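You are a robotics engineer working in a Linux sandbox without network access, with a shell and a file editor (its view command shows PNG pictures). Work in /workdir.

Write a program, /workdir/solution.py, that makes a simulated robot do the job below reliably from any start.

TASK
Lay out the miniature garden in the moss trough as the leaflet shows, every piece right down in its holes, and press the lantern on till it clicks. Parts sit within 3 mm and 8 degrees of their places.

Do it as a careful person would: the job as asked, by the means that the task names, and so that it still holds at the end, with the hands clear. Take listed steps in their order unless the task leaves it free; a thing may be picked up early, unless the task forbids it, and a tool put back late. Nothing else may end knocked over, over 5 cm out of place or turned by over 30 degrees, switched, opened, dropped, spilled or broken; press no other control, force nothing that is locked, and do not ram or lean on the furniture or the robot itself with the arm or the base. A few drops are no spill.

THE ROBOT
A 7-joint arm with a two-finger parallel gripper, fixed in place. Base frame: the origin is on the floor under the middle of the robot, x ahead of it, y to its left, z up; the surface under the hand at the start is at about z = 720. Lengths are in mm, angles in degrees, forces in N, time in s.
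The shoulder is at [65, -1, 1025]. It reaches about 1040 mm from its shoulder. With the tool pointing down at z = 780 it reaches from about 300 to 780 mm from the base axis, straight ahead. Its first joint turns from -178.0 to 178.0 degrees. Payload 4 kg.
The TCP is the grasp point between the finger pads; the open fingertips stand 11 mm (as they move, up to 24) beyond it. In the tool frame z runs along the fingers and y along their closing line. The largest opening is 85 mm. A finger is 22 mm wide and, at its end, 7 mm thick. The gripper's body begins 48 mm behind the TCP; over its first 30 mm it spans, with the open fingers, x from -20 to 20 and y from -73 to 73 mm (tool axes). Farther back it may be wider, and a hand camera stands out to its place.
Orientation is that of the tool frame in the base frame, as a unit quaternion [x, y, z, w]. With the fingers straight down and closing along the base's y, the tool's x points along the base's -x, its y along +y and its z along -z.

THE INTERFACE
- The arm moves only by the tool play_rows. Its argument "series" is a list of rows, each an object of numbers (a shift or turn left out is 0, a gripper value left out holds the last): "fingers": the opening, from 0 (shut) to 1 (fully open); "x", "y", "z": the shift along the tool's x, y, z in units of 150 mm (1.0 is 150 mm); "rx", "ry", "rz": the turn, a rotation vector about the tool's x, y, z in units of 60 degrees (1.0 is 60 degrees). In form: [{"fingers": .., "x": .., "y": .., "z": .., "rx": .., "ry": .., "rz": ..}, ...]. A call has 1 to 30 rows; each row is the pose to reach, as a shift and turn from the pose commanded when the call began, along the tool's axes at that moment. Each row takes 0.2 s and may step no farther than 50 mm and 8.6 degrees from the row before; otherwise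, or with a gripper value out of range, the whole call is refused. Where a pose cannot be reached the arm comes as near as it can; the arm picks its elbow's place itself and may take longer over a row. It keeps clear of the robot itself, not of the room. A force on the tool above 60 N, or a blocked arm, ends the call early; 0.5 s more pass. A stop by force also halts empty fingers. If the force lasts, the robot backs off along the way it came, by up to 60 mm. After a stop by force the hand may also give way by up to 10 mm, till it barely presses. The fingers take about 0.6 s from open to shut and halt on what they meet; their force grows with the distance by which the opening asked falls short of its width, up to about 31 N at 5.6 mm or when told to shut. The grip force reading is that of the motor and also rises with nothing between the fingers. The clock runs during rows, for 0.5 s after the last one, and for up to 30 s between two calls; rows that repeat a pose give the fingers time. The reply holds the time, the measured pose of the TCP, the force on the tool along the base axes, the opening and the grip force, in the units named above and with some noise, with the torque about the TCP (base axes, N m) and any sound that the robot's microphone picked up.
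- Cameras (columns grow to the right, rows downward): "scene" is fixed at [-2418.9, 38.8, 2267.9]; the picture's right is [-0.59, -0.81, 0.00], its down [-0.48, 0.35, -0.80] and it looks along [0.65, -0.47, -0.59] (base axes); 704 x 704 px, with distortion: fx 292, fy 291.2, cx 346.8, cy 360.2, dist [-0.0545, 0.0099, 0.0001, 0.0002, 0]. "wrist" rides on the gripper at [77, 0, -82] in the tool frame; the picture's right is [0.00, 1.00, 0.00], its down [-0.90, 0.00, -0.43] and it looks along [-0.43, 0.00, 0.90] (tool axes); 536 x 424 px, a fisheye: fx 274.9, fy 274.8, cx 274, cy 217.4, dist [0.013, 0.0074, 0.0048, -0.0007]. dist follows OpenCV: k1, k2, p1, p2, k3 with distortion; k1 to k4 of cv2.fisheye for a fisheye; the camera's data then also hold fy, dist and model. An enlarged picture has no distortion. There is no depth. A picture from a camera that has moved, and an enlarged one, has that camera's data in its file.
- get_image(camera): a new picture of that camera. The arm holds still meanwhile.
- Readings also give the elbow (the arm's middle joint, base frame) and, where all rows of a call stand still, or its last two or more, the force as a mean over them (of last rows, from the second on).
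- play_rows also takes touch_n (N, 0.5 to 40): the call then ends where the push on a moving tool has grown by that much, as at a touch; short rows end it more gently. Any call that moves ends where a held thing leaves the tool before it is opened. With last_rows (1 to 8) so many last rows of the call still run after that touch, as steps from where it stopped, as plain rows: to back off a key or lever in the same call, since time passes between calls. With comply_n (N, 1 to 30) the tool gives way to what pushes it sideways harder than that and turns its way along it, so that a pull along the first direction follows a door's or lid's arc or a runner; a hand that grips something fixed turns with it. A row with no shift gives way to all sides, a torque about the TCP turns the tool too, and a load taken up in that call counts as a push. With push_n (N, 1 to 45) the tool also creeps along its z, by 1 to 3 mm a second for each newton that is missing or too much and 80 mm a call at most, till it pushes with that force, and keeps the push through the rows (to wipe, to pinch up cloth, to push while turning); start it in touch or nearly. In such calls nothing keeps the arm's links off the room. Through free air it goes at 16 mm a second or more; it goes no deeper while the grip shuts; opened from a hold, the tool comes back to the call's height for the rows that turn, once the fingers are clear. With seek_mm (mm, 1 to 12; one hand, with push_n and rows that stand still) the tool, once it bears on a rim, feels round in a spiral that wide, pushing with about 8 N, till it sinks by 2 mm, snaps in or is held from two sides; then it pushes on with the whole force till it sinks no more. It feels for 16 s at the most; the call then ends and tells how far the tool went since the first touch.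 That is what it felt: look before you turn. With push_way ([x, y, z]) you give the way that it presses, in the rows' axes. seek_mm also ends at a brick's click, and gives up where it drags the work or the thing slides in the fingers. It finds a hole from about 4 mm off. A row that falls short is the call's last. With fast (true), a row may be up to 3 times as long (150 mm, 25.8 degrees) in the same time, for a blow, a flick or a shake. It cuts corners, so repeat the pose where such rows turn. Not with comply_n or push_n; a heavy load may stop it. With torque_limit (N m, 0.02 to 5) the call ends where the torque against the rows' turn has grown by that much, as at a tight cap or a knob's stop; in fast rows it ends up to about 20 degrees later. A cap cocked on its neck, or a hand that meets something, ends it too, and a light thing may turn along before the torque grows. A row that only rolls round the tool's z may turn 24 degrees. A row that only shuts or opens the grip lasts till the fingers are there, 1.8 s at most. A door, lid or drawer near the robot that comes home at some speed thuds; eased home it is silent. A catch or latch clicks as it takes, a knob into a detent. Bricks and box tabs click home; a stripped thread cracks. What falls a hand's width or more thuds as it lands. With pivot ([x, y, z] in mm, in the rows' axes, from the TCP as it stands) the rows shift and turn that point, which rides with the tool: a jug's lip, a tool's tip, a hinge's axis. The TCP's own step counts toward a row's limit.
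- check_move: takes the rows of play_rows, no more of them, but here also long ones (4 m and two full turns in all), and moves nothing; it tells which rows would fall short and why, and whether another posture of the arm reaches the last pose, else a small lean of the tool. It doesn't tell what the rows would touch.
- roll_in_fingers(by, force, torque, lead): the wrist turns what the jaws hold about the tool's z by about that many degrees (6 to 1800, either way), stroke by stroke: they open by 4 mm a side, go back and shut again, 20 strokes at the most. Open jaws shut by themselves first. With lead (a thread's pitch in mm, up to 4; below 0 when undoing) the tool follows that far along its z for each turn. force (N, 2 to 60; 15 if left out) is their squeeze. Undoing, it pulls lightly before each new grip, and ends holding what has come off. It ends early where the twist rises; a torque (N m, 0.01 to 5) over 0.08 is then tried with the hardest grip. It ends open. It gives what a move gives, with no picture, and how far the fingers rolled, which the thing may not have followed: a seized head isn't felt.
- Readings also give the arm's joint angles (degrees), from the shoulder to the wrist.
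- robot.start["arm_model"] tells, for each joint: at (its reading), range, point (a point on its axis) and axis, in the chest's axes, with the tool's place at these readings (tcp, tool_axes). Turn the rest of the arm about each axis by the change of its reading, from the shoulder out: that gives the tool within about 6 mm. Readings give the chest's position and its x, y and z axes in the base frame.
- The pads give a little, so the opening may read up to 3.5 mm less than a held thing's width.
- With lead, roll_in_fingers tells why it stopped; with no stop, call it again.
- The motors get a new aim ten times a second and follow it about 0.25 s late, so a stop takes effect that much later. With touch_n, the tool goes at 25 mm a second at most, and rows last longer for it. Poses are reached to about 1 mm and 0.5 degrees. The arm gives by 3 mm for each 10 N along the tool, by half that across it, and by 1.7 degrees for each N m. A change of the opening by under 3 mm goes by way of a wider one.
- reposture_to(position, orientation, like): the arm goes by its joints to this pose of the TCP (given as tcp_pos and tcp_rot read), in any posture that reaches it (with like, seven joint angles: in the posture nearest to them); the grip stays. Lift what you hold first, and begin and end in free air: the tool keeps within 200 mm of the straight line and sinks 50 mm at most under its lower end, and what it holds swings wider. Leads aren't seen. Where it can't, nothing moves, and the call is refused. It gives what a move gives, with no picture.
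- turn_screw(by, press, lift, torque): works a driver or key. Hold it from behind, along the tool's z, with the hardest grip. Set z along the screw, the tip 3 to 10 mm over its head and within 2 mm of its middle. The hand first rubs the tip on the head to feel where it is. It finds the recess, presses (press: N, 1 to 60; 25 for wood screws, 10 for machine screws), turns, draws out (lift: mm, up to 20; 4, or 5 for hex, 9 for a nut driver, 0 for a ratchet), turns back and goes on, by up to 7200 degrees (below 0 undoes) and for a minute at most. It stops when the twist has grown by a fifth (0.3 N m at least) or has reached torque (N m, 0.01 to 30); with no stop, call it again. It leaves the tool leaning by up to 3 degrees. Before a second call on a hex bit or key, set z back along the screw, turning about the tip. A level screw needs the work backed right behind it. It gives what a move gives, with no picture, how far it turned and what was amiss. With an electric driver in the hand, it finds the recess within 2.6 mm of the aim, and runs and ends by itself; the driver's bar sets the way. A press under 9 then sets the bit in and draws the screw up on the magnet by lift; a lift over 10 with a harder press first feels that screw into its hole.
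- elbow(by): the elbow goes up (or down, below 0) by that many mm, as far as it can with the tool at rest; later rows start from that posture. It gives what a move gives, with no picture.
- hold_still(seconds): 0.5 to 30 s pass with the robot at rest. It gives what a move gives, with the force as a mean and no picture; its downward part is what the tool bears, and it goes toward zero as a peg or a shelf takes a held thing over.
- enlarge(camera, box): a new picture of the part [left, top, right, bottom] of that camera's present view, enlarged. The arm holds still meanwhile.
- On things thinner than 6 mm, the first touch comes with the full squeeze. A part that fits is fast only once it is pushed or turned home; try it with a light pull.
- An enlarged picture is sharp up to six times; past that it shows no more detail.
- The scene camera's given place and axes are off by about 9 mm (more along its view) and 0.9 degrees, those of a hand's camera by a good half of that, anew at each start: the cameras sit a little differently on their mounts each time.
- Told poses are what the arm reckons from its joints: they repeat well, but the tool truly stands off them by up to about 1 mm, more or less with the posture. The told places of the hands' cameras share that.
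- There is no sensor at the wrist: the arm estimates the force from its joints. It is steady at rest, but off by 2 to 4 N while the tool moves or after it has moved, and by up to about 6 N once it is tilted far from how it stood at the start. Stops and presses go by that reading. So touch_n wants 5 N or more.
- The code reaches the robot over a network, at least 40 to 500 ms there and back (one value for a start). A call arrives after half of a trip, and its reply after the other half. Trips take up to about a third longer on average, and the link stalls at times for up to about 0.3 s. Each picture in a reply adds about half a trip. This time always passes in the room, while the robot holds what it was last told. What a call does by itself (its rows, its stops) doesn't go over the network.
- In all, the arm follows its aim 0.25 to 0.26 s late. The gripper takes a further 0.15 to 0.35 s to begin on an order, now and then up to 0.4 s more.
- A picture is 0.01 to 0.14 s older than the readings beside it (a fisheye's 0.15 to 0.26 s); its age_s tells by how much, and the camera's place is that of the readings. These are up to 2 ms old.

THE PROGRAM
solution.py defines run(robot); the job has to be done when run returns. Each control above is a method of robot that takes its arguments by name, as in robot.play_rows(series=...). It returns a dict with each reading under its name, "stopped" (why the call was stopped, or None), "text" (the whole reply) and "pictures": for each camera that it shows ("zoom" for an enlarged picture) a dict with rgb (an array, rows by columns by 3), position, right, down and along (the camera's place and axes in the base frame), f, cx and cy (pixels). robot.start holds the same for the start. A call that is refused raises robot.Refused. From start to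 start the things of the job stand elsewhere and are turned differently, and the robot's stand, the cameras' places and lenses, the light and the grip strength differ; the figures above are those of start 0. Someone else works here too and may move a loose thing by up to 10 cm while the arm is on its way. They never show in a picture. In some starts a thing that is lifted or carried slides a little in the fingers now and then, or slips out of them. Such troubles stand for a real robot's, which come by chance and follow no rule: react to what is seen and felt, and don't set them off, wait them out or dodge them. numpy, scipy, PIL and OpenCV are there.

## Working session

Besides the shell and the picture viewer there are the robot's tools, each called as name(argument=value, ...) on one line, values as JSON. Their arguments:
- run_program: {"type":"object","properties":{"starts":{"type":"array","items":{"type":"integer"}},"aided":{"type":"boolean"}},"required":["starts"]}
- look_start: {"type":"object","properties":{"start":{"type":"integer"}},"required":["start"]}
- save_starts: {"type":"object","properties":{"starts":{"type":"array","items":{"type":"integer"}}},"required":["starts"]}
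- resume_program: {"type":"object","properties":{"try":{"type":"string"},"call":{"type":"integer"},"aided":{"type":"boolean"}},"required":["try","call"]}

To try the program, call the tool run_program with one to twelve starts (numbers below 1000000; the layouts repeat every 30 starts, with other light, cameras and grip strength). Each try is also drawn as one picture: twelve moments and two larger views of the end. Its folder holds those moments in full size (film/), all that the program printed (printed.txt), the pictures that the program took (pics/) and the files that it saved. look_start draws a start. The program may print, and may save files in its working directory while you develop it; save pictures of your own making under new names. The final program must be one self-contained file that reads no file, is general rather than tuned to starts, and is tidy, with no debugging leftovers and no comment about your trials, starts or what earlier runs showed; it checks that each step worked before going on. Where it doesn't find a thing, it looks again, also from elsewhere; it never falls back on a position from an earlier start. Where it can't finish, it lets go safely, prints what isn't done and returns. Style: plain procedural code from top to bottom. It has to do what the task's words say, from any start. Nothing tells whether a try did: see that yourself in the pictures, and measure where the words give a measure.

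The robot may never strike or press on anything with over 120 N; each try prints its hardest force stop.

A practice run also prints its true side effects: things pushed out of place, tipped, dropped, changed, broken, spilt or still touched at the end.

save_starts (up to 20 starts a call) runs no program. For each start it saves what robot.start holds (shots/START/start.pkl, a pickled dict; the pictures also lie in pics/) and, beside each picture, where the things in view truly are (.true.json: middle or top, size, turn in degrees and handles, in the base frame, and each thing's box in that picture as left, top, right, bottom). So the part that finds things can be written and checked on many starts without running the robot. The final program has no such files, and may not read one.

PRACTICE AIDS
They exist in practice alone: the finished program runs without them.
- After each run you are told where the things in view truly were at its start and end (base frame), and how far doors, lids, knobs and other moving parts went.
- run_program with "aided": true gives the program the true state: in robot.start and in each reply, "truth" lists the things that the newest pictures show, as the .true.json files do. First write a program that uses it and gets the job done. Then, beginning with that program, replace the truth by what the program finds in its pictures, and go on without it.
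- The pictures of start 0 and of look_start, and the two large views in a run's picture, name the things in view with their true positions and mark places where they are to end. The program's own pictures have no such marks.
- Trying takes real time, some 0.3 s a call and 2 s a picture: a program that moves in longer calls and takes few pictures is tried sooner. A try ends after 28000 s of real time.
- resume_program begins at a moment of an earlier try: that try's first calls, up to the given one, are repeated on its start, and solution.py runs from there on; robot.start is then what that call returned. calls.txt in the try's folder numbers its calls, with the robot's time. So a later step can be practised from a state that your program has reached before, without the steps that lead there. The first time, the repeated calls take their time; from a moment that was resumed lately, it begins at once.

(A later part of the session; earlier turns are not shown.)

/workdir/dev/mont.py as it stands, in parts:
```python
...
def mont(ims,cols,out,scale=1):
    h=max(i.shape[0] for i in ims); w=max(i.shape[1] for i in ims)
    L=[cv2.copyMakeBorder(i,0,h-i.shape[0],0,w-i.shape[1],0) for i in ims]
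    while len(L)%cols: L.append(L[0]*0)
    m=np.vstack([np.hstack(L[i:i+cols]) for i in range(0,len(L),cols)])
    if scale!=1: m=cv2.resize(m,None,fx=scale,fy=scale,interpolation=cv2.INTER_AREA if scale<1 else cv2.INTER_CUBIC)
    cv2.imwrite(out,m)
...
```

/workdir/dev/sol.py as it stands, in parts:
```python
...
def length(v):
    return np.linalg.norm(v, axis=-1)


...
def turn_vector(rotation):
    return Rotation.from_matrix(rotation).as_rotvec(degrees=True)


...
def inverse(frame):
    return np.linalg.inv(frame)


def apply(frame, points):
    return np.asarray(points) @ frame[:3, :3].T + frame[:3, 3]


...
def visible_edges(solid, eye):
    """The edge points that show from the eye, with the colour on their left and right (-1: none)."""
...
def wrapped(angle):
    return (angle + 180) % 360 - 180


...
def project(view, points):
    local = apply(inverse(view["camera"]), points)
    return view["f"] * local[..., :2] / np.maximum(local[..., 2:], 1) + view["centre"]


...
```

run_program(starts=[1,2,3,4,5,6,7,8,9,10,11,12], aided=true)

```text
start 1: the program ran to its end; ended at 63 s after 61 calls; force stops 0; side effects: none; picture: runs/010_start1/film.png
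truly, at the start (base frame, mm): model cottage middle [714.0, 340.0, 747.0], turned 82.0 degrees; stone well middle [617.0, -140.0, 746.0], turned -90.0 degrees; well canopy middle [368.0, -163.0, 755.0], turned -107.0 degrees; arched bridge middle [670.0, -324.0, 741.0], turned -167.0 degrees; model fir tree middle [686.0, 450.0, 763.0], turned -84.0 degrees; garden seat middle [481.0, 480.0, 738.0], turned -165.0 degrees; model lamp post middle [463.0, 241.0, 760.0], turned 127.0 degrees; picket fence middle [492.0, -245.0, 752.0], turned -90.0 degrees; picket fence middle [437.0, -245.0, 752.0], turned -90.0 degrees; picket fence middle [437.0, -147.0, 752.0], turned -90.0 degrees; spotted toadstool middle [687.0, -234.0, 742.0], turned 160.0 degrees; spotted toadstool middle [371.0, -318.0, 742.0], turned -171.0 degrees; thatched roof middle [364.0, 455.0, 743.0], turned -37.0 degrees; brick chimney middle [442.0, 290.0, 751.0], turned -90.0 degrees; post lantern middle [416.0, 371.0, 758.0], turned 135.0 degrees; moss trough middle [527.0, 75.0, 746.0], turned -90.0 degrees
truly, at the end (base frame, mm): model cottage middle [714.0, 340.0, 747.0], turned 82.0 degrees; well canopy middle [368.0, -163.0, 755.0], turned -107.0 degrees; model fir tree middle [686.0, 450.0, 763.0], turned -84.0 degrees; garden seat middle [481.0, 480.0, 738.0], turned -165.0 degrees; model lamp post middle [463.0, 241.0, 760.0], turned 127.0 degrees; thatched roof middle [364.0, 455.0, 743.0], turned -37.0 degrees; post lantern middle [416.0, 371.0, 758.0], turned 135.0 degrees; kitchen scale tare button middle [534.0, 665.0, 899.0], slid to -0.0 (shut 0.0, open 2.0); moss trough middle [527.0, 75.0, 746.0], turned -90.0 degrees; miniature garden board middle [527.0, 75.0, 732.0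], turned -90.0 degrees; kitchen scale middle [620.0, 720.0, 889.0], turned -90.0 degrees; yellow t-shirt middle [960.0, 329.0, 752.0], its own corners (two of the hem, then the upper outer ends) [[881.0, 324.0, 721.0], [953.0, 333.0, 721.0], [1009.0, 230.0, 721.0], [905.0, 406.0, 721.0]], the middle of its top edge [1044.0, 306.0, 725.0], 20% lying open; dial middle [910.0, 650.0, 928.0], turned to 0.0 degrees (shut 0.0, open 355.0); kitchen timer middle [910.0, 650.0, 897.0], turned -90.0 degrees
truly, parts that move: kitchen scale tare button slides from 0 (shut) to 2 (open) mm: -0 at the start, -0 to -0 on the way, -0 at the end; dial turns from 0 (shut) to 355 (open) degrees: 0 at the start, 0 to 0 on the way, 0 at the end

start 2: the program ran to its end; ended at 56 s after 58 calls; force stops 0; side effects: none; picture: runs/010_start2/film.png
truly, at the start (base frame, mm): model cottage middle [310.0, 448.0, 757.0], turned -94.0 degrees; stone well middle [853.0, 337.0, 736.0], turned 31.0 degrees; well canopy middle [762.0, 113.0, 738.0], turned -108.0 degrees; arched bridge middle [506.0, 184.0, 738.0], turned -158.0 degrees; model fir tree middle [358.0, 793.0, 773.0], turned 125.0 degrees; garden seat middle [336.0, 845.0, 733.0], turned -69.0 degrees; model lamp post middle [234.0, 486.0, 750.0], turned 147.0 degrees; picket fence middle [698.0, 210.0, 752.0], turned -45.0 degrees; picket fence middle [659.0, 171.0, 752.0], turned -45.0 degrees; picket fence middle [590.0, 241.0, 752.0], turned -45.0 degrees; spotted toadstool middle [830.0, 217.0, 752.0], turned 58.0 degrees; spotted toadstool middle [412.0, 357.0, 752.0], turned 169.0 degrees; thatched roof middle [100.0, 629.0, 744.0], turned -71.0 degrees; brick chimney middle [284.0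, 553.0, 751.0], turned -45.0 degrees; post lantern middle [247.0, 651.0, 758.0], turned -91.0 degrees; moss trough middle [496.0, 461.0, 746.0], turned -45.0 degrees
truly, at the end (base frame, mm): model cottage middle [310.0, 448.0, 757.0], turned -94.0 degrees; stone well middle [853.0, 337.0, 736.0], turned 31.0 degrees; well canopy middle [762.0, 113.0, 738.0], turned -108.0 degrees; arched bridge middle [506.0, 184.0, 738.0], turned -158.0 degrees; model fir tree middle [358.0, 793.0, 773.0], turned 125.0 degrees; garden seat middle [336.0, 845.0, 733.0], turned -69.0 degrees; model lamp post middle [234.0, 486.0, 750.0], turned 147.0 degrees; picket fence middle [698.0, 210.0, 752.0], turned -45.0 degrees; picket fence middle [659.0, 171.0, 752.0], turned -45.0 degrees; picket fence middle [590.0, 241.0, 752.0], turned -45.0 degrees; spotted toadstool middle [830.0, 217.0, 752.0], turned 58.0 degrees; thatched roof middle [100.0, 629.0, 744.0], turned -71.0 degrees; brick chimney middle [284.0, 553.0, 751.0], turned -45.0 degrees; post lantern middle [247.0, 651.0, 758.0], turned -91.0 degrees; kitchen scale tare button middle [84.0, 883.0, 899.0], slid to -0.0 (shut 0.0, open 2.0); kitchen scale middle [106.0, 983.0, 889.0], turned -45.0 degrees
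truly, parts that move: kitchen scale tare button slides from 0 (shut) to 2 (open) mm: -0 at the start, -0 to -0 on the way, -0 at the end

start 3: the program ran to its end; ended at 75 s after 58 calls; force stops 0; side effects: none; picture: runs/010_start3/film.png
truly, at the start (base frame, mm): model cottage middle [612.0, 240.0, 757.0], turned -90.0 degrees; stone well middle [617.0, -190.0, 746.0], turned -90.0 degrees; well canopy middle [620.0, -392.0, 747.0], turned 120.0 degrees; arched bridge middle [361.0, -124.0, 738.0], turned -154.0 degrees; model fir tree middle [388.0, 153.0, 773.0], turned -45.0 degrees; garden seat middle [476.0, 429.0, 738.0], turned -53.0 degrees; model lamp post middle [628.0, 429.0, 760.0], turned -167.0 degrees; picket fence middle [492.0, -295.0, 752.0], turned -90.0 degrees; picket fence middle [437.0, -295.0, 752.0], turned -90.0 degrees; picket fence middle [437.0, -197.0, 752.0], turned -90.0 degrees; spotted toadstool middle [396.0, -216.0, 752.0], turned -38.0 degrees; spotted toadstool middle [398.0, -68.0, 752.0], turned -101.0 degrees; thatched roof middle [693.0, 333.0, 740.0], turned 52.0 degrees; brick chimney middle [442.0, 240.0, 751.0], turned -90.0 degrees; post lantern middle [475.0, 331.0, 758.0], turned 65.0 degrees; moss trough middle [527.0, 25.0, 746.0], turned -90.0 degrees
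truly, at the end (base frame, mm): model cottage middle [612.0, 240.0, 757.0], turned -90.0 degrees; well canopy middle [620.0, -392.0, 747.0], turned 120.0 degrees; arched bridge middle [361.0, -124.0, 738.0], turned -154.0 degrees; model fir tree middle [388.0, 153.0, 773.0], turned -45.0 degrees; garden seat middle [476.0, 429.0, 738.0], turned -53.0 degrees; model lamp post middle [628.0, 429.0, 760.0], turned -167.0 degrees; thatched roof middle [693.0, 333.0, 740.0], turned 52.0 degrees; brick chimney middle [442.0, 240.0, 751.0], turned -90.0 degrees; post lantern middle [475.0, 331.0, 758.0], turned 65.0 degrees; kitchen scale tare button middle [534.0, 615.0, 899.0], slid to -0.0 (shut 0.0, open 2.0); moss trough middle [527.0, 25.0, 746.0], turned -90.0 degrees; miniature garden board middle [527.0, 25.0, 732.0], turned -90.0 degrees; kitchen scale middle [620.0, 670.0, 889.0], turned -90.0 degrees; yellow t-shirt middle [960.0, 279.0, 752.0], its own corners (two of the hem, then the upper outer ends) [[881.0, 274.0, 721.0], [953.0, 283.0, 721.0], [1009.0, 180.0, 721.0], [905.0, 356.0, 721.0]], the middle of its top edge [1044.0, 256.0, 725.0], 20% lying open; dial middle [910.0, 600.0, 928.0], turned to 0.0 degrees (shut 0.0, open 355.0); kitchen timer middle [910.0, 600.0, 897.0], turned -90.0 degrees
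truly, parts that move: kitchen scale tare button slides from 0 (shut) to 2 (open) mm: -0 at the start, -0 to -0 on the way, -0 at the end; dial turns from 0 (shut) to 355 (open) degrees: 0 at the start, 0 to 0 on the way, 0 at the end

start 4: the program ran to its end; ended at 61 s after 58 calls; force stops 0; side effects: none; picture: runs/010_start4/film.png
truly, at the start (base frame, mm): model cottage middle [612.0, 240.0, 757.0], turned -90.0 degrees; stone well middle [395.0, -20.0, 746.0], turned -161.0 degrees; well canopy middle [333.0, -206.0, 732.0], turned -58.0 degrees; arched bridge middle [476.0, -419.0, 737.0], turned -10.0 degrees; model fir tree middle [398.0, 359.0, 773.0], turned -36.0 degrees; garden seat middle [356.0, 254.0, 728.0], turned -89.0 degrees; model lamp post middle [493.0, 432.0, 760.0], turned -123.0 degrees; picket fence middle [492.0, -295.0, 752.0], turned -90.0 degrees; picket fence middle [437.0, -295.0, 752.0], turned -90.0 degrees; picket fence middle [437.0, -197.0, 752.0], turned -90.0 degrees; spotted toadstool middle [656.0, -343.0, 752.0], turned -63.0 degrees; spotted toadstool middle [387.0, 53.0, 752.0], turned -29.0 degrees; thatched roof middle [527.0, 240.0, 755.0], turned -90.0 degrees; brick chimney middle [442.0, 240.0, 751.0], turned -90.0 degrees; post lantern middle [425.0, 276.0, 758.0], turned 87.0 degrees; moss trough middle [527.0, 25.0, 746.0], turned -90.0 degrees
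truly, at the end (base frame, mm): model cottage middle [612.0, 240.0, 757.0], turned -90.0 degrees; stone well middle [395.0, -20.0, 746.0], turned -161.0 degrees; well canopy middle [333.0, -206.0, 732.0], turned -58.0 degrees; arched bridge middle [476.0, -419.0, 737.0], turned -10.0 degrees; model fir tree middle [398.0, 359.0, 773.0], turned -36.0 degrees; garden seat middle [356.0, 254.0, 728.0], turned -89.0 degrees; model lamp post middle [493.0, 432.0, 760.0], turned -123.0 degrees; picket fence middle [492.0, -295.0, 752.0], turned -90.0 degrees; picket fence middle [437.0, -295.0, 752.0], turned -90.0 degrees; picket fence middle [437.0, -197.0, 752.0], turned -90.0 degrees; spotted toadstool middle [656.0, -343.0, 752.0], turned -63.0 degrees; spotted toadstool middle [387.0, 53.0, 752.0], turned -29.0 degrees; thatched roof middle [527.0, 240.0, 755.0], turned -90.0 degrees; brick chimney middle [442.0, 240.0, 751.0], turned -90.0 degrees; post lantern middle [425.0, 276.0, 758.0], turned 87.0 degrees; kitchen scale tare button middle [534.0, 615.0, 899.0], slid to -0.0 (shut 0.0, open 2.0)
truly, parts that move: kitchen scale tare button slides from 0 (shut) to 2 (open) mm: -0 at the start, -0 to -0 on the way, -0 at the end

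start 5: the program ran to its end; ended at 63 s after 58 calls; force stops 0; side effects: none; picture: runs/010_start5/film.png
truly, at the start (base frame, mm): model cottage middle [334.0, 744.0, 757.0], turned -45.0 degrees; stone well middle [641.0, 443.0, 746.0], turned -45.0 degrees; well canopy middle [557.0, 158.0, 755.0], turned -20.0 degrees; arched bridge middle [482.0, 237.0, 737.0], turned -156.0 degrees; model fir tree middle [341.0, 865.0, 763.0], turned -97.0 degrees; garden seat middle [41.0, 722.0, 739.0], turned -106.0 degrees; model lamp post middle [121.0, 653.0, 760.0], turned -146.0 degrees; picket fence middle [627.0, 281.0, 752.0], turned -45.0 degrees; picket fence middle [588.0, 242.0, 752.0], turned -45.0 degrees; picket fence middle [519.0, 311.0, 752.0], turned -45.0 degrees; spotted toadstool middle [375.0, 401.0, 752.0], turned -156.0 degrees; spotted toadstool middle [262.0, 506.0, 752.0], turned -12.0 degrees; thatched roof middle [164.0, 536.0, 739.0], turned 55.0 degrees; brick chimney middle [213.0, 624.0, 751.0], turned -45.0 degrees; post lantern middle [150.0, 680.0, 758.0], turned -94.0 degrees
truly, at the end (base frame, mm): model cottage middle [334.0, 744.0, 757.0], turned -45.0 degrees; stone well middle [641.0, 443.0, 746.0], turned -45.0 degrees; well canopy middle [557.0, 158.0, 755.0], turned -20.0 degrees; arched bridge middle [482.0, 237.0, 737.0], turned -156.0 degrees; model fir tree middle [341.0, 865.0, 763.0], turned -97.0 degrees; garden seat middle [41.0, 722.0, 739.0], turned -106.0 degrees; model lamp post middle [121.0, 653.0, 760.0], turned -146.0 degrees; spotted toadstool middle [262.0, 506.0, 752.0], turned -12.0 degrees; thatched roof middle [164.0, 536.0, 739.0], turned 55.0 degrees; brick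 chimney middle [213.0, 624.0, 751.0], turned -45.0 degrees; post lantern middle [150.0, 680.0, 758.0], turned -94.0 degrees; kitchen scale tare button middle [13.0, 954.0, 899.0], slid to -0.0 (shut 0.0, open 2.0); kitchen scale middle [35.0, 1054.0, 889.0], turned -45.0 degrees; moss trough middle [426.0, 532.0, 746.0], turned -45.0 degrees; miniature garden board middle [426.0, 532.0, 732.0], turned -45.0 degrees; dial middle [290.0, 1209.0, 928.0], turned to 0.0 degrees (shut 0.0, open 355.0)
truly, parts that move: kitchen scale tare button slides from 0 (shut) to 2 (open) mm: -0 at the start, -0 to -0 on the way, -0 at the end; dial turns from 0 (shut) to 355 (open) degrees: 0 at the start, 0 to 0 on the way, 0 at the end

start 6: the program ran to its end; ended at 58 s after 58 calls; force stops 0; side effects: none; picture: runs/010_start6/film.png
truly, at the start (base frame, mm): model cottage middle [288.0, 350.0, 752.0], turned -112.0 degrees; stone well middle [872.0, 94.0, 741.0], turned -101.0 degrees; well canopy middle [656.0, 8.0, 738.0], turned -121.0 degrees; arched bridge middle [766.0, 33.0, 748.0], turned -127.0 degrees; model fir tree middle [454.0, 782.0, 734.0], turned 139.0 degrees; garden seat middle [178.0, 474.0, 732.0], turned 12.0 degrees; model lamp post middle [147.0, 559.0, 750.0], turned -174.0 degrees; picket fence middle [733.0, 104.0, 752.0], turned -45.0 degrees; picket fence middle [694.0, 65.0, 752.0], turned -45.0 degrees; picket fence middle [625.0, 134.0, 752.0], turned -45.0 degrees; spotted toadstool middle [499.0, 195.0, 752.0], turned 39.0 degrees; spotted toadstool middle [540.0, 74.0, 742.0], turned -115.0 degrees; thatched roof middle [462.0, 687.0, 739.0], turned 56.0 degrees; brick chimney middle [320.0, 447.0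, 751.0], turned -45.0 degrees; post lantern middle [358.0, 475.0, 758.0], turned 70.0 degrees; kitchen scale tare button middle [119.0, 777.0, 899.0], slid to -0.0 (shut 0.0, open 2.0)
truly, at the end (base frame, mm): model cottage middle [288.0, 350.0, 752.0], turned -112.0 degrees; stone well middle [872.0, 94.0, 741.0], turned -101.0 degrees; well canopy middle [656.0, 8.0, 738.0], turned -121.0 degrees; arched bridge middle [766.0, 33.0, 748.0], turned -127.0 degrees; model fir tree middle [454.0, 782.0, 734.0], turned 139.0 degrees; garden seat middle [178.0, 474.0, 732.0], turned 12.0 degrees; model lamp post middle [147.0, 559.0, 750.0], turned -174.0 degrees; picket fence middle [733.0, 104.0, 752.0], turned -45.0 degrees; picket fence middle [694.0, 65.0, 752.0], turned -45.0 degrees; picket fence middle [625.0, 134.0, 752.0], turned -45.0 degrees; spotted toadstool middle [499.0, 195.0, 752.0], turned 39.0 degrees; spotted toadstool middle [540.0, 74.0, 742.0], turned -116.0 degrees; thatched roof middle [462.0, 687.0, 739.0], turned 56.0 degrees; brick chimney middle [320.0, 447.0, 751.0], turned -45.0 degrees; post lantern middle [358.0, 475.0, 758.0], turned 70.0 degrees; kitchen scale tare button middle [119.0, 777.0, 899.0], slid to -0.0 (shut 0.0, open 2.0)
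truly, parts that move: kitchen scale tare button slides from 0 (shut) to 2 (open) mm: -0 at the start, -0 to -0 on the way, -0 at the end

start 7: the program ran to its end; ended at 72 s after 58 calls; force stops 0; side effects: none; picture: runs/010_start7/film.png
truly, at the start (base frame, mm): model cottage middle [712.0, 437.0, 747.0], turned 99.0 degrees; stone well middle [515.0, -270.0, 746.0], turned 36.0 degrees; well canopy middle [652.0, -258.0, 748.0], turned -22.0 degrees; arched bridge middle [360.0, -179.0, 737.0], turned -39.0 degrees; model fir tree middle [612.0, 445.0, 775.0], turned -90.0 degrees; garden seat middle [367.0, 199.0, 733.0], turned 35.0 degrees; model lamp post middle [379.0, 492.0, 750.0], turned -161.0 degrees; picket fence middle [492.0, -195.0, 752.0], turned -90.0 degrees; picket fence middle [437.0, -195.0, 752.0], turned -90.0 degrees; picket fence middle [437.0, -97.0, 752.0], turned -90.0 degrees; spotted toadstool middle [345.0, 25.0, 742.0], turned -14.0 degrees; spotted toadstool middle [386.0, -88.0, 752.0], turned 127.0 degrees; thatched roof middle [364.0, 276.0, 743.0], turned -165.0 degrees; brick chimney middle [442.0, 340.0, 751.0], turned -90.0 degrees; post lantern middle [493.0, 459.0, 758.0], turned -113.0 degrees; moss trough middle [527.0, 125.0, 746.0], turned -90.0 degrees
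truly, at the end (base frame, mm): model cottage middle [712.0, 437.0, 747.0], turned 99.0 degrees; well canopy middle [652.0, -258.0, 748.0], turned -22.0 degrees; model fir tree middle [612.0, 445.0, 775.0], turned -90.0 degrees; garden seat middle [367.0, 199.0, 733.0], turned 35.0 degrees; model lamp post middle [379.0, 492.0, 750.0], turned -161.0 degrees; spotted toadstool middle [345.0, 25.0, 742.0], turned -14.0 degrees; thatched roof middle [364.0, 276.0, 743.0], turned -165.0 degrees; brick chimney middle [442.0, 340.0, 751.0], turned -90.0 degrees; post lantern middle [493.0, 459.0, 758.0], turned -113.0 degrees; moss trough middle [527.0, 125.0, 746.0], turned -90.0 degrees; miniature garden board middle [527.0, 125.0, 732.0], turned -90.0 degrees; kitchen scale middle [620.0, 770.0, 889.0], turned -90.0 degrees; yellow t-shirt middle [960.0, 379.0, 752.0], its own corners (two of the hem, then the upper outer ends) [[881.0, 375.0, 721.0], [953.0, 383.0, 721.0], [1009.0, 281.0, 721.0], [905.0, 456.0, 721.0]], the middle of its top edge [1044.0, 357.0, 725.0], 20% lying open; dial middle [910.0, 700.0, 928.0], turned to 0.0 degrees (shut 0.0, open 355.0); kitchen timer middle [910.0, 700.0, 897.0], turned -90.0 degrees
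truly, parts that move: dial turns from 0 (shut) to 355 (open) degrees: 0 at the start, 0 to 0 on the way, 0 at the end

start 8: the program ran to its end; ended at 62 s after 58 calls; force stops 0; side effects: none; picture: runs/010_start8/film.png
truly, at the start (base frame, mm): model cottage middle [515.0, 614.0, 751.0], turned 163.0 degrees; stone well middle [413.0, -114.0, 736.0], turned -37.0 degrees; well canopy middle [735.0, -198.0, 755.0], turned -100.0 degrees; arched bridge middle [419.0, -179.0, 738.0], turned 101.0 degrees; model fir tree middle [609.0, 588.0, 763.0], turned -71.0 degrees; garden seat middle [759.0, 457.0, 728.0], turned -126.0 degrees; model lamp post middle [409.0, 510.0, 750.0], turned -90.0 degrees; picket fence middle [542.0, -145.0, 752.0], turned -90.0 degrees; picket fence middle [487.0, -145.0, 752.0], turned -90.0 degrees; picket fence middle [487.0, -47.0, 752.0], turned -90.0 degrees; spotted toadstool middle [438.0, -38.0, 752.0], turned -128.0 degrees; spotted toadstool middle [519.0, -216.0, 752.0], turned -118.0 degrees; thatched roof middle [413.0, 386.0, 740.0], turned -156.0 degrees; brick chimney middle [492.0, 390.0, 751.0], turned -90.0 degrees; post lantern middle [505.0, 509.0, 758.0], turned -108.0 degrees; moss trough middle [577.0, 175.0, 746.0], turned -90.0 degrees
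truly, at the end (base frame, mm): model cottage middle [515.0, 614.0, 751.0], turned 163.0 degrees; well canopy middle [735.0, -198.0, 755.0], turned -100.0 degrees; model fir tree middle [609.0, 588.0, 763.0], turned -71.0 degrees; garden seat middle [759.0, 457.0, 728.0], turned -126.0 degrees; model lamp post middle [409.0, 510.0, 750.0], turned -90.0 degrees; thatched roof middle [413.0, 386.0, 740.0], turned -156.0 degrees; brick chimney middle [492.0, 390.0, 751.0], turned -90.0 degrees; post lantern middle [505.0, 509.0, 758.0], turned -108.0 degrees; moss trough middle [577.0, 175.0, 746.0], turned -90.0 degrees; miniature garden board middle [577.0, 175.0, 732.0], turned -90.0 degrees; kitchen scale middle [670.0, 820.0, 889.0], turned -90.0 degrees; yellow t-shirt middle [1010.0, 429.0, 752.0], its own corners (two of the hem, then the upper outer ends) [[931.0, 424.0, 721.0], [1003.0, 433.0, 721.0], [1059.0, 330.0, 721.0], [956.0, 506.0, 721.0]], the middle of its top edge [1094.0, 406.0, 725.0], 20% lying open; miniature garden leaflet middle [881.0, 107.0, 853.0], turned -90.0 degrees; dial middle [960.0, 750.0, 928.0], turned to 0.0 degrees (shut 0.0, open 355.0); kitchen timer middle [960.0, 750.0, 897.0], turned -90.0 degrees
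truly, parts that move: kitchen scale tare button slides from 0 (shut) to 2 (open) mm: -0 at the start, -0 to -0 on the way, -0 at the end; dial turns from 0 (shut) to 355 (open) degrees: 0 at the start, 0 to 0 on the way, 0 at the end

start 9: the program ran to its end; ended at 54 s after 58 calls; force stops 0; side effects: none; picture: runs/010_start9/film.png
truly, at the start (base frame, mm): model cottage middle [153.0, 407.0, 747.0], turned 19.0 degrees; stone well middle [633.0, 35.0, 746.0], turned -107.0 degrees; well canopy middle [812.0, 236.0, 737.0], turned 60.0 degrees; arched bridge middle [379.0, 203.0, 738.0], turned 58.0 degrees; model fir tree middle [88.0, 518.0, 763.0], turned -137.0 degrees; garden seat middle [122.0, 660.0, 738.0], turned -177.0 degrees; model lamp post middle [37.0, 589.0, 734.0], turned 43.0 degrees; picket fence middle [627.0, 139.0, 752.0], turned -45.0 degrees; picket fence middle [588.0, 101.0, 752.0], turned -45.0 degrees; picket fence middle [519.0, 170.0, 752.0], turned -45.0 degrees; spotted toadstool middle [312.0, 252.0, 742.0], turned 118.0 degrees; spotted toadstool middle [689.0, 77.0, 752.0], turned 162.0 degrees; thatched roof middle [239.0, 772.0, 749.0], turned 176.0 degrees; brick chimney middle [213.0, 482.0, 751.0], turned -45.0 degrees; post lantern middle [124.0, 553.0, 758.0], turned -87.0 degrees; kitchen scale tare button middle [13.0, 812.0, 899.0], slid to -0.0 (shut 0.0, open 2.0)
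truly, at the end (base frame, mm): model cottage middle [153.0, 407.0, 747.0], turned 19.0 degrees; well canopy middle [812.0, 236.0, 737.0], turned 60.0 degrees; model fir tree middle [88.0, 518.0, 763.0], turned -137.0 degrees; garden seat middle [122.0, 660.0, 738.0], turned -177.0 degrees; model lamp post middle [37.0, 589.0, 734.0], turned 43.0 degrees; spotted toadstool middle [312.0, 252.0, 742.0], turned 118.0 degrees; thatched roof middle [239.0, 772.0, 749.0], turned 176.0 degrees; brick chimney middle [213.0, 482.0, 751.0], turned -45.0 degrees; post lantern middle [124.0, 553.0, 758.0], turned -87.0 degrees; kitchen scale tare button middle [13.0, 812.0, 899.0], slid to -0.0 (shut 0.0, open 2.0); moss trough middle [426.0, 390.0, 746.0], turned -45.0 degrees; miniature garden board middle [426.0, 390.0, 732.0], turned -45.0 degrees; kitchen scale middle [35.0, 912.0, 889.0], turned -45.0 degrees; yellow t-shirt middle [552.0, 877.0, 752.0], its own corners (two of the hem, then the upper outer ends) [[499.0, 817.0, 721.0], [544.0, 874.0, 721.0], [656.0, 842.0, 721.0], [459.0, 892.0, 721.0]], the middle of its top edge [627.0, 920.0, 725.0], 20% lying open
truly, parts that move: kitchen scale tare button slides from 0 (shut) to 2 (open) mm: -0 at the start, -0 to -0 on the way, -0 at the end

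start 10: the program ran to its end; ended at 59 s after 58 calls; force stops 0; side effects: none; picture: runs/010_start10/film.png
truly, at the start (base frame, mm): model cottage middle [263.0, 673.0, 757.0], turned -45.0 degrees; stone well middle [571.0, 373.0, 746.0], turned -45.0 degrees; well canopy middle [706.0, 215.0, 750.0], turned 54.0 degrees; arched bridge middle [382.0, 174.0, 738.0], turned 140.0 degrees; model fir tree middle [267.0, 803.0, 763.0], turned 71.0 degrees; garden seat middle [108.0, 475.0, 732.0], turned 8.0 degrees; model lamp post middle [78.0, 493.0, 750.0], turned -84.0 degrees; picket fence middle [556.0, 210.0, 752.0], turned -45.0 degrees; picket fence middle [518.0, 171.0, 752.0], turned -45.0 degrees; picket fence middle [448.0, 241.0, 752.0], turned -45.0 degrees; spotted toadstool middle [305.0, 289.0, 742.0], turned -176.0 degrees; spotted toadstool middle [643.0, 130.0, 742.0], turned -162.0 degrees; thatched roof middle [199.0, 387.0, 740.0], turned -63.0 degrees; brick chimney middle [143.0, 553.0, 751.0], turned -45.0 degrees; post lantern middle [99.0, 569.0, 758.0], turned 27.0 degrees; moss trough middle [355.0, 461.0, 746.0], turned -45.0 degrees
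truly, at the end (base frame, mm): model cottage middle [263.0, 673.0, 757.0], turned -45.0 degrees; stone well middle [571.0, 373.0, 746.0], turned -45.0 degrees; well canopy middle [706.0, 215.0, 750.0], turned 54.0 degrees; arched bridge middle [382.0, 174.0, 738.0], turned 140.0 degrees; model fir tree middle [267.0, 803.0, 763.0], turned 71.0 degrees; garden seat middle [108.0, 475.0, 732.0], turned 8.0 degrees; model lamp post middle [78.0, 493.0, 750.0], turned -84.0 degrees; picket fence middle [556.0, 210.0, 752.0], turned -45.0 degrees; picket fence middle [518.0, 171.0, 752.0], turned -45.0 degrees; picket fence middle [448.0, 241.0, 752.0], turned -45.0 degrees; spotted toadstool middle [305.0, 289.0, 742.0], turned -176.0 degrees; thatched roof middle [199.0, 387.0, 740.0], turned -63.0 degrees; post lantern middle [99.0, 569.0, 758.0], turned 27.0 degrees; kitchen scale tare button middle [-57.0, 883.0, 899.0], slid to -0.0 (shut 0.0, open 2.0); moss trough middle [355.0, 461.0, 746.0], turned -45.0 degrees; miniature garden board middle [355.0, 461.0, 732.0], turned -45.0 degrees
truly, parts that move: kitchen scale tare button slides from 0 (shut) to 2 (open) mm: -0 at the start, -0 to -0 on the way, -0 at the end

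start 11: the program ran to its end; ended at 67 s after 58 calls; force stops 0; side effects: none; picture: runs/010_start11/film.png
truly, at the start (base frame, mm): model cottage middle [534.0, 394.0, 755.0], turned -57.0 degrees; stone well middle [617.0, -240.0, 746.0], turned -90.0 degrees; well canopy middle [410.0, -425.0, 748.0], turned -88.0 degrees; arched bridge middle [677.0, -406.0, 740.0], turned -167.0 degrees; model fir tree middle [389.0, 323.0, 773.0], turned 47.0 degrees; garden seat middle [452.0, 384.0, 738.0], turned 34.0 degrees; model lamp post middle [455.0, 138.0, 760.0], turned -38.0 degrees; picket fence middle [492.0, -345.0, 752.0], turned -90.0 degrees; picket fence middle [437.0, -345.0, 752.0], turned -90.0 degrees; picket fence middle [437.0, -247.0, 752.0], turned -90.0 degrees; spotted toadstool middle [368.0, -300.0, 742.0], turned 175.0 degrees; spotted toadstool middle [342.0, -79.0, 742.0], turned -94.0 degrees; thatched roof middle [655.0, 374.0, 751.0], turned -151.0 degrees; brick chimney middle [442.0, 190.0, 751.0], turned -90.0 degrees; post lantern middle [424.0, 265.0, 758.0], turned 106.0 degrees; moss trough middle [527.0, -25.0, 746.0], turned -90.0 degrees
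truly, at the end (base frame, mm): model cottage middle [534.0, 394.0, 755.0], turned -57.0 degrees; well canopy middle [410.0, -425.0, 748.0], turned -88.0 degrees; arched bridge middle [677.0, -406.0, 740.0], turned -167.0 degrees; model fir tree middle [389.0, 323.0, 773.0], turned 47.0 degrees; garden seat middle [452.0, 384.0, 738.0], turned 34.0 degrees; model lamp post middle [455.0, 138.0, 760.0], turned -38.0 degrees; thatched roof middle [655.0, 374.0, 751.0], turned -151.0 degrees; brick chimney middle [442.0, 190.0, 751.0], turned -90.0 degrees; post lantern middle [424.0, 265.0, 758.0], turned 106.0 degrees; kitchen scale tare button middle [534.0, 565.0, 899.0], slid to -0.0 (shut 0.0, open 2.0); moss trough middle [527.0, -25.0, 746.0], turned -90.0 degrees; miniature garden board middle [527.0, -25.0, 732.0], turned -90.0 degrees; kitchen scale middle [620.0, 620.0, 889.0], turned -90.0 degrees; yellow t-shirt middle [960.0, 229.0, 752.0], its own corners (two of the hem, then the upper outer ends) [[881.0, 224.0, 721.0], [953.0, 233.0, 721.0], [1009.0, 130.0, 721.0], [905.0, 306.0, 721.0]], the middle of its top edge [1044.0, 206.0, 725.0], 20% lying open; dial middle [910.0, 550.0, 928.0], turned to 0.0 degrees (shut 0.0, open 355.0)
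truly, parts that move: kitchen scale tare button slides from 0 (shut) to 2 (open) mm: -0 at the start, -0 to -0 on the way, -0 at the end; dial turns from 0 (shut) to 355 (open) degrees: 0 at the start, 0 to 0 on the way, 0 at the end

start 12: the program ran to its end; ended at 65 s after 58 calls; force stops 0; side effects: none; picture: runs/010_start12/film.png
truly, at the start (base frame, mm): model cottage middle [174.0, 416.0, 754.0], turned 80.0 degrees; stone well middle [571.0, 373.0, 746.0], turned -45.0 degrees; well canopy middle [717.0, 247.0, 749.0], turned -13.0 degrees; arched bridge middle [550.0, 103.0, 748.0], turned -133.0 degrees; model fir tree middle [73.0, 789.0, 763.0], turned -1.0 degrees; garden seat middle [-25.0, 675.0, 734.0], turned 127.0 degrees; model lamp post middle [43.0, 757.0, 730.0], turned -128.0 degrees; spotted toadstool middle [449.0, 180.0, 752.0], turned 159.0 degrees; spotted toadstool middle [698.0, 349.0, 742.0], turned 92.0 degrees; thatched roof middle [27.0, 546.0, 740.0], turned -99.0 degrees; brick chimney middle [143.0, 553.0, 751.0], turned -45.0 degrees; post lantern middle [135.0, 634.0, 758.0], turned 80.0 degrees; moss trough middle [355.0, 461.0, 746.0], turned -45.0 degrees; miniature garden board middle [355.0, 461.0, 732.0], turned -45.0 degrees
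truly, at the end (base frame, mm): model cottage middle [174.0, 416.0, 754.0], turned 80.0 degrees; model fir tree middle [73.0, 789.0, 763.0], turned -1.0 degrees; garden seat middle [-25.0, 675.0, 734.0], turned 127.0 degrees; model lamp post middle [43.0, 757.0, 730.0], turned -128.0 degrees; thatched roof middle [27.0, 546.0, 740.0], turned -99.0 degrees; post lantern middle [135.0, 634.0, 758.0], turned 80.0 degrees; kitchen scale tare button middle [-57.0, 883.0, 899.0], slid to -0.0 (shut 0.0, open 2.0); moss trough middle [355.0, 461.0, 746.0], turned -45.0 degrees; miniature garden board middle [355.0, 461.0, 732.0], turned -45.0 degrees; kitchen scale middle [-36.0, 983.0, 889.0], turned -45.0 degrees; yellow t-shirt middle [481.0, 947.0, 752.0], its own corners (two of the hem, then the upper outer ends) [[428.0, 888.0, 721.0], [473.0, 945.0, 721.0], [586.0, 912.0, 721.0], [388.0, 963.0, 721.0]], the middle of its top edge [556.0, 990.0, 725.0], 20% lying open; miniature garden leaflet middle [630.0, 635.0, 853.0], turned -44.0 degrees; dial middle [219.0, 1138.0, 928.0], turned to 0.0 degrees (shut 0.0, open 355.0); kitchen timer middle [219.0, 1138.0, 897.0], turned -45.0 degrees
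truly, parts that move: kitchen scale tare button slides from 0 (shut) to 2 (open) mm: -0 at the start, -0 to -0 on the way, -0 at the end; dial turns from 0 (shut) to 355 (open) degrees: 0 at the start, 0 to 0 on the way, 0 at the end
```

```bash
cd /workdir; for s in 1 2 3 4 5 6 7 8 9 10 11 12; do echo "== $s"; cut -c1-220 runs/010_start$s/log.txt; done; cat dev/t1.py dev/mont.py; grep NAMES dev/shapes0.py
```

```text
== 1
[    7   0.9] CHECK would fall short: row 23, 24, 25, 26, 27, 28, 29, 30 (row 23: joint 6, 7 at its end (1 is at the shoulder); short by 2.0 mm and 95.0 degrees; another posture of the arm reaches the last pose)
[    8   0.9] CHECK would fall short: row 13, 14, 15, 16, 17, 18, 19, 20, 21 (row 13: joint 6, 7 at its end (1 is at the shoulder); short by 3.0 mm and 4.0 degrees; another posture of the arm reaches the last pose)
[    8   0.9] no direct route [-31.4, 24.6, -65.1, 88.5, 22.5, 81.2, 144.8] [[ 28.  17.  -0. 111.  21.  46. -89.]]
[   51   3.1] calibrated 6 [-4.02  1.81  5.1  -0.12 -0.16 -0.24  5.06  3.88 -0.44  1.85] 0.26 [527.07  75.    -0.44] [  0.     0.   -89.65]
[   51   3.1] 51.28561186790466 3.115638802
[  100   4.2] 100.20411539077759 4.21287883
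== 2
[   41   3.0] calibrated 6 [-0.27  0.57  0.24 -0.31  0.38 -0.76  0.07 -2.52 -0.63  1.64] 0.11 [496.32 461.1   -0.63] [  0.     0.   -44.86]
[   41   3.0] 40.57412767410278 3.026220067
[   85   4.1] 85.08167672157288 4.125574505
== 3
[   42   2.9] calibrated 6 [-2.61  2.07  8.75 -0.09  0.36  0.65  0.54 -5.64 -0.65 -0.46] 0.25 [527.63  25.02  -0.65] [ -0.    -0.   -90.46]
[   42   2.9] 42.44496417045593 2.938823739
[  101   4.0] 101.17539954185486 4.00560458
== 4
[   43   3.2] calibrated 6 [ 4.41  2.07 -0.7   0.48 -0.36  0.48  2.56  1.56 -0.06  1.38] 0.17 [527.07  24.81  -0.06] [ -0.    -0.   -90.12]
[   43   3.2] 42.856292486190796 3.177656024
[   86   4.2] 86.37675023078918 4.231040371
== 5
[   41   3.0] calibrated 6 [ 0.14 -1.28  5.75  0.04  0.08  0.41  1.57 -1.28  0.79  1.29] 0.36 [426.13 531.34   0.79] [  0.     0.   -45.21]
[   41   3.0] 41.16505193710327 2.987027289
[   93   4.0] 93.2850751876831 4.030417483
== 6
[   61   3.3] calibrated 6 [-2.7  -0.77 10.84 -0.02  0.05  0.01 -4.65 -3.34 -0.05 -0.29] 0.17 [532.04 354.92  -0.05] [  0.     0.   -45.29]
[   61   3.3] 61.3137788772583 3.314675652
[  111   4.5] 111.23828625679016 4.467410501
== 7
[   42   2.9] calibrated 6 [-1.03 -3.36  8.26 -0.53  0.01 -0.03 -2.03 -3.31 -0.76  1.34] 0.25 [527.23 124.86  -0.76] [ -0.    -0.   -90.16]
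[   42   2.9] 41.68614196777344 2.943945451
[  107   4.0] 107.06231188774109 4.031510504
== 8
[   41   3.2] calibrated 6 [ 1.98 -2.43 10.04  0.26 -0.17 -0.22 -1.9  -0.83 -0.64  1.53] 0.21 [577.27 175.09  -0.64] [  0.     0.   -89.97]
[   41   3.2] 40.55986475944519 3.191328888
[   98   4.3] 97.93890881538391 4.322390541
== 9
[   35   2.9] calibrated 6 [-0.65  4.19 -0.99  0.66  0.14  0.2  -0.29 -0.3   0.18  1.83] 0.23 [425.38 390.46   0.18] [  0.     0.   -44.67]
[   35   2.9] 35.428929805755615 2.867017002
[   92   4.0] 92.3763415813446 3.979226823
== 10
[   51   3.0] calibrated 6 [-2.01  0.29  6.79 -0.39  0.45 -0.18  0.93 -3.6  -0.25  1.65] 0.22 [355.05 460.93  -0.25] [  0.     0.   -44.85]
[   51   3.0] 51.29163098335266 3.02753869
[  120   4.1] 119.88001132011414 4.144031538
== 11
[   51   3.0] calibrated 6 [-1.75 -2.96  9.34  0.56  0.15 -0.07 -1.89  4.05 -0.71  1.5 ] 0.17 [526.54 -25.35  -0.71] [ -0.  -0. -90.]
[   51   3.0] 51.47561478614807 3.035141948
[  101   4.1] 101.19565844535828 4.118353831
== 12
[   53   3.4] calibrated 6 [-2.88 -3.18 -7.59  0.49 -0.16 -0.3  -6.43  6.18 -0.41  1.8 ] 0.27 [354.84 460.53  -0.41] [  0.    0.  -44.7]
[   53   3.4] 52.83634686470032 3.36462058
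[  103   4.5] 103.40388011932373 4.515032826
import sys; sys.path.insert(0,'/workdir/dev')
from base import *
from mont import mont
import json
def kit(s):
    seen=[t for c in['wrist','scene'] for t in json.load(open(f'/workdir/shots/{s}/pics/000_{c}.true.json'))['things']]
    ch=[t for t in seen if t['name']=='brick chimney'][0]
    return np.r_[ch['centre'][:2],0]-Rz(ch['yaw'])@[-215,-85,0],ch['yaw']
if __name__=='__main__':
  ims=[]
  for s in range(30):
    d=pickle.load(open(f'shots/{s}/start.pkl','rb')); m=d['arm_model']; q=m['at']; P=np.array(m['point'])
    R=Rz(q[0])@Ry(q[1])@Rz(-q[2])@Ry(q[3])@Rz(-q[4])@Ry(q[5])@Rz(-q[6])
    cp,cR=cam_in_tool(d); w=d['pictures']['wrist']
    if s%3==0: print(s,d['chest position'],(R.T@np.array(m['tool_axes']).T).round(2)[0],np.linalg.norm(P[3]-P[1]).round(1),np.linalg.norm(P[5]-P[3]).round(1),np.linalg.norm(m['tcp']-P[5]).round(1),cp.round(1),cR[:,2].round(3),w['f'],w['cx'],w['cy'])
    c,y=kit(s)
    X,Y=np.meshgrid(np.arange(-650,650,2.5),np.arange(450,-400,-2.5))
    u=project(w,np.stack([X,Y,X*0+720],-1)@Rz(y).T+c).astype('f')
    ims.append(cv2.remap(w['rgb'][:,:,::-1],u[...,0],u[...,1],1))
  mont([ims[i] for i in(0,1,2,3,7,9,18,20,23,25,26,29)],3,'pics/m.png')
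import sys,cv2,numpy as np
def mont(ims,cols,out,scale=1):
    h=max(i.shape[0] for i in ims); w=max(i.shape[1] for i in ims)
    L=[cv2.copyMakeBorder(i,0,h-i.shape[0],0,w-i.shape[1],0) for i in ims]
    while len(L)%cols: L.append(L[0]*0)
    m=np.vstack([np.hstack(L[i:i+cols]) for i in range(0,len(L),cols)])
    if scale!=1: m=cv2.resize(m,None,fx=scale,fy=scale,interpolation=cv2.INTER_AREA if scale<1 else cv2.INTER_CUBIC)
    cv2.imwrite(out,m)
if __name__=='__main__':
    a=sys.argv[1:]; cols=int(a[0]); sc=float(a[1]); flip=a[2]=='f'
    ims=[cv2.imread(f) for f in a[3:]]
    if flip: ims=[np.ascontiguousarray(i[::-1,::-1]) for i in ims]
    mont(ims,cols,'/workdir/pics/m.png',sc)
NAMES={'model cottage':'cottage','thatched roof':'roof','brick chimney':'chimney','post lantern':'lantern','model lamp post':'post','model fir tree':'fir','spotted toadstool':'toadstool','stone well':'well','well canopy':'canopy','arched bridge':'bridge','garden seat':'seat','picket fence':'fence'}
```

```bash
cd /workdir && cat > dev/data.py <<'E'
import os; os.environ["OPENBLAS_NUM_THREADS"]="1"
import sys,pickle,glob,time; sys.path.insert(0,'/workdir/dev')
import sol; from sol import *
from mont import mont
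np.set_printoptions(suppress=True,linewidth=200,precision=2)
sol.log=lambda *a:None
NAMES={'model cottage':'cottage','thatched roof':'roof','brick chimney':'chimney','post lantern':'lantern','model lamp post':'post','model fir tree':'fir','spotted toadstool':'toadstool','stone well':'well','well canopy':'canopy','arched bridge':'bridge','garden seat':'seat','picket fence':'fence','miniature garden leaflet':'tent'}
def load_view(d,i):
    v=pickle.load(open(f'{d}/views/{i:03d}.pkl','rb')); v['rgb']=cv2.imdecode(v['rgb'],1); return v
def truths(vs,kit):
    out={}
    yaw=turn_vector(kit[:3,:3])[2]
    for v in vs:
        for t in v['truth'] or []:
            if t['name'] in NAMES:
                c=apply(inverse(kit),t['centre']); k=NAMES[t['name']]
                if not any(o['kind']==k and length(o['c']-c)<6 for o in out.values()): out[len(out)]=dict(kind=k,c=c,yaw=wrapped(t['yaw']-yaw),tilt=t.get('tilt',0),z=t.get('foot_top_z'))
    return list(out.values())
def rundir(s): return sorted(d for d in glob.glob(f'/workdir/runs/*_start{s}') if os.path.exists(d+'/survey.pkl'))[-1]
def dataset(s):
    d=rundir(s); ids,job=pickle.load(open(d+'/survey.pkl','rb')); vs=[load_view(d,i) for i in ids]
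    cal=[load_view(d,i) for i in range(2,ids[0])]
    for v in cal:
        v['tool']=inverse(job['kit'])@v['kit']@v['tool']; v['camera']=v['tool']@job['mount']
    job.update(pieces=[],held=None,cal=cal); return job,vs,truths(vs,job['kit'])
def bgr(v): return np.ascontiguousarray(v['rgb'][...,::-1])
def overlay(im,v,solid,T,col=(0,255,0),r=14):
    idx,_=visible_edges(solid,apply(inverse(T),v['camera'][:3,3]))
    for u in project(v,apply(T,solid['edge'][idx])):
        if abs(u).max()<5000: cv2.circle(im,tuple((u*16).astype(int)),r,col,-1,16,4)
    return im
E
python3 - <<'E'
import sys; sys.path.insert(0,'dev')
from data import *
job,vs,T=dataset(6)
mont([bgr(v) for v in vs],5,'pics/m.png',.7)
for t in T: print(t)
E
```

```text
{'kind': 'cottage', 'c': array([-168.2 , -176.89,  752.05]), 'yaw': np.float64(-66.71197280117288), 'tilt': 13, 'z': [720.0, 784.0]}
{'kind': 'well', 'c': array([424.6 ,  58.03, 741.05]), 'yaw': np.float64(-55.71197280117288), 'tilt': 24, 'z': [717.0, 764.0]}
{'kind': 'canopy', 'c': array([ 333.75, -155.98,  738.05]), 'yaw': np.float64(-75.71197280117288), 'tilt': 74, 'z': [706.0, 770.0]}
{'kind': 'bridge', 'c': array([393.37, -60.22, 748.05]), 'yaw': np.float64(-81.71197280117288), 'tilt': 0, 'z': [730.0, 765.0]}
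{'kind': 'fir', 'c': array([-358.41,  245.01,  734.05]), 'yaw': np.float64(-175.71197280117286), 'tilt': 104, 'z': [702.0, 766.0]}
{'kind': 'seat', 'c': array([-333.71, -167.82,  732.05]), 'yaw': np.float64(57.28802719882714), 'tilt': 81, 'z': [717.0, 748.0]}
{'kind': 'post', 'c': array([-415.92, -130.05,  750.05]), 'yaw': np.float64(-128.71197280117286), 'tilt': 0, 'z': [720.0, 779.0]}
{'kind': 'fence', 'c': array([319.7 , -33.72, 752.05]), 'yaw': np.float64(0.28802719882713745), 'tilt': 0, 'z': [732.0, 772.0]}
{'kind': 'fence', 'c': array([319.98, -88.87, 752.05]), 'yaw': np.float64(0.28802719882713745), 'tilt': 0, 'z': [732.0, 772.0]}
{'kind': 'fence', 'c': array([222.4 , -89.36, 752.05]), 'yaw': np.float64(0.28802719882713745), 'tilt': 0, 'z': [732.0, 772.0]}
{'kind': 'toadstool', 'c': array([  90.4 , -135.99,  752.05]), 'yaw': np.float64(84.28802719882714), 'tilt': 0, 'z': [730.0, 774.0]}
{'kind': 'toadstool', 'c': array([ 205.24, -191.98,  742.05]), 'yaw': np.float64(-70.71197280117288), 'tilt': 157, 'z': [714.0, 769.0]}
{'kind': 'roof', 'c': array([-285.27,  183.86,  739.05]), 'yaw': np.float64(101.28802719882714), 'tilt': 0, 'z': [720.0, 758.0]}
{'kind': 'chimney', 'c': array([-214.62,  -85.9 ,  751.05]), 'yaw': np.float64(0.28802719882713745), 'tilt': 0, 'z': [730.0, 772.0]}
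{'kind': 'lantern', 'c': array([-207.78,  -39.2 ,  758.05]), 'yaw': np.float64(115.28802719882714), 'tilt': 0, 'z': [744.0, 772.0]}
{'kind': 'tent', 'c': array([138.4 , 301.96, 853.05]), 'yaw': np.float64(5.2880271988271375), 'tilt': 0, 'z': [720.0, 985.0]}
```

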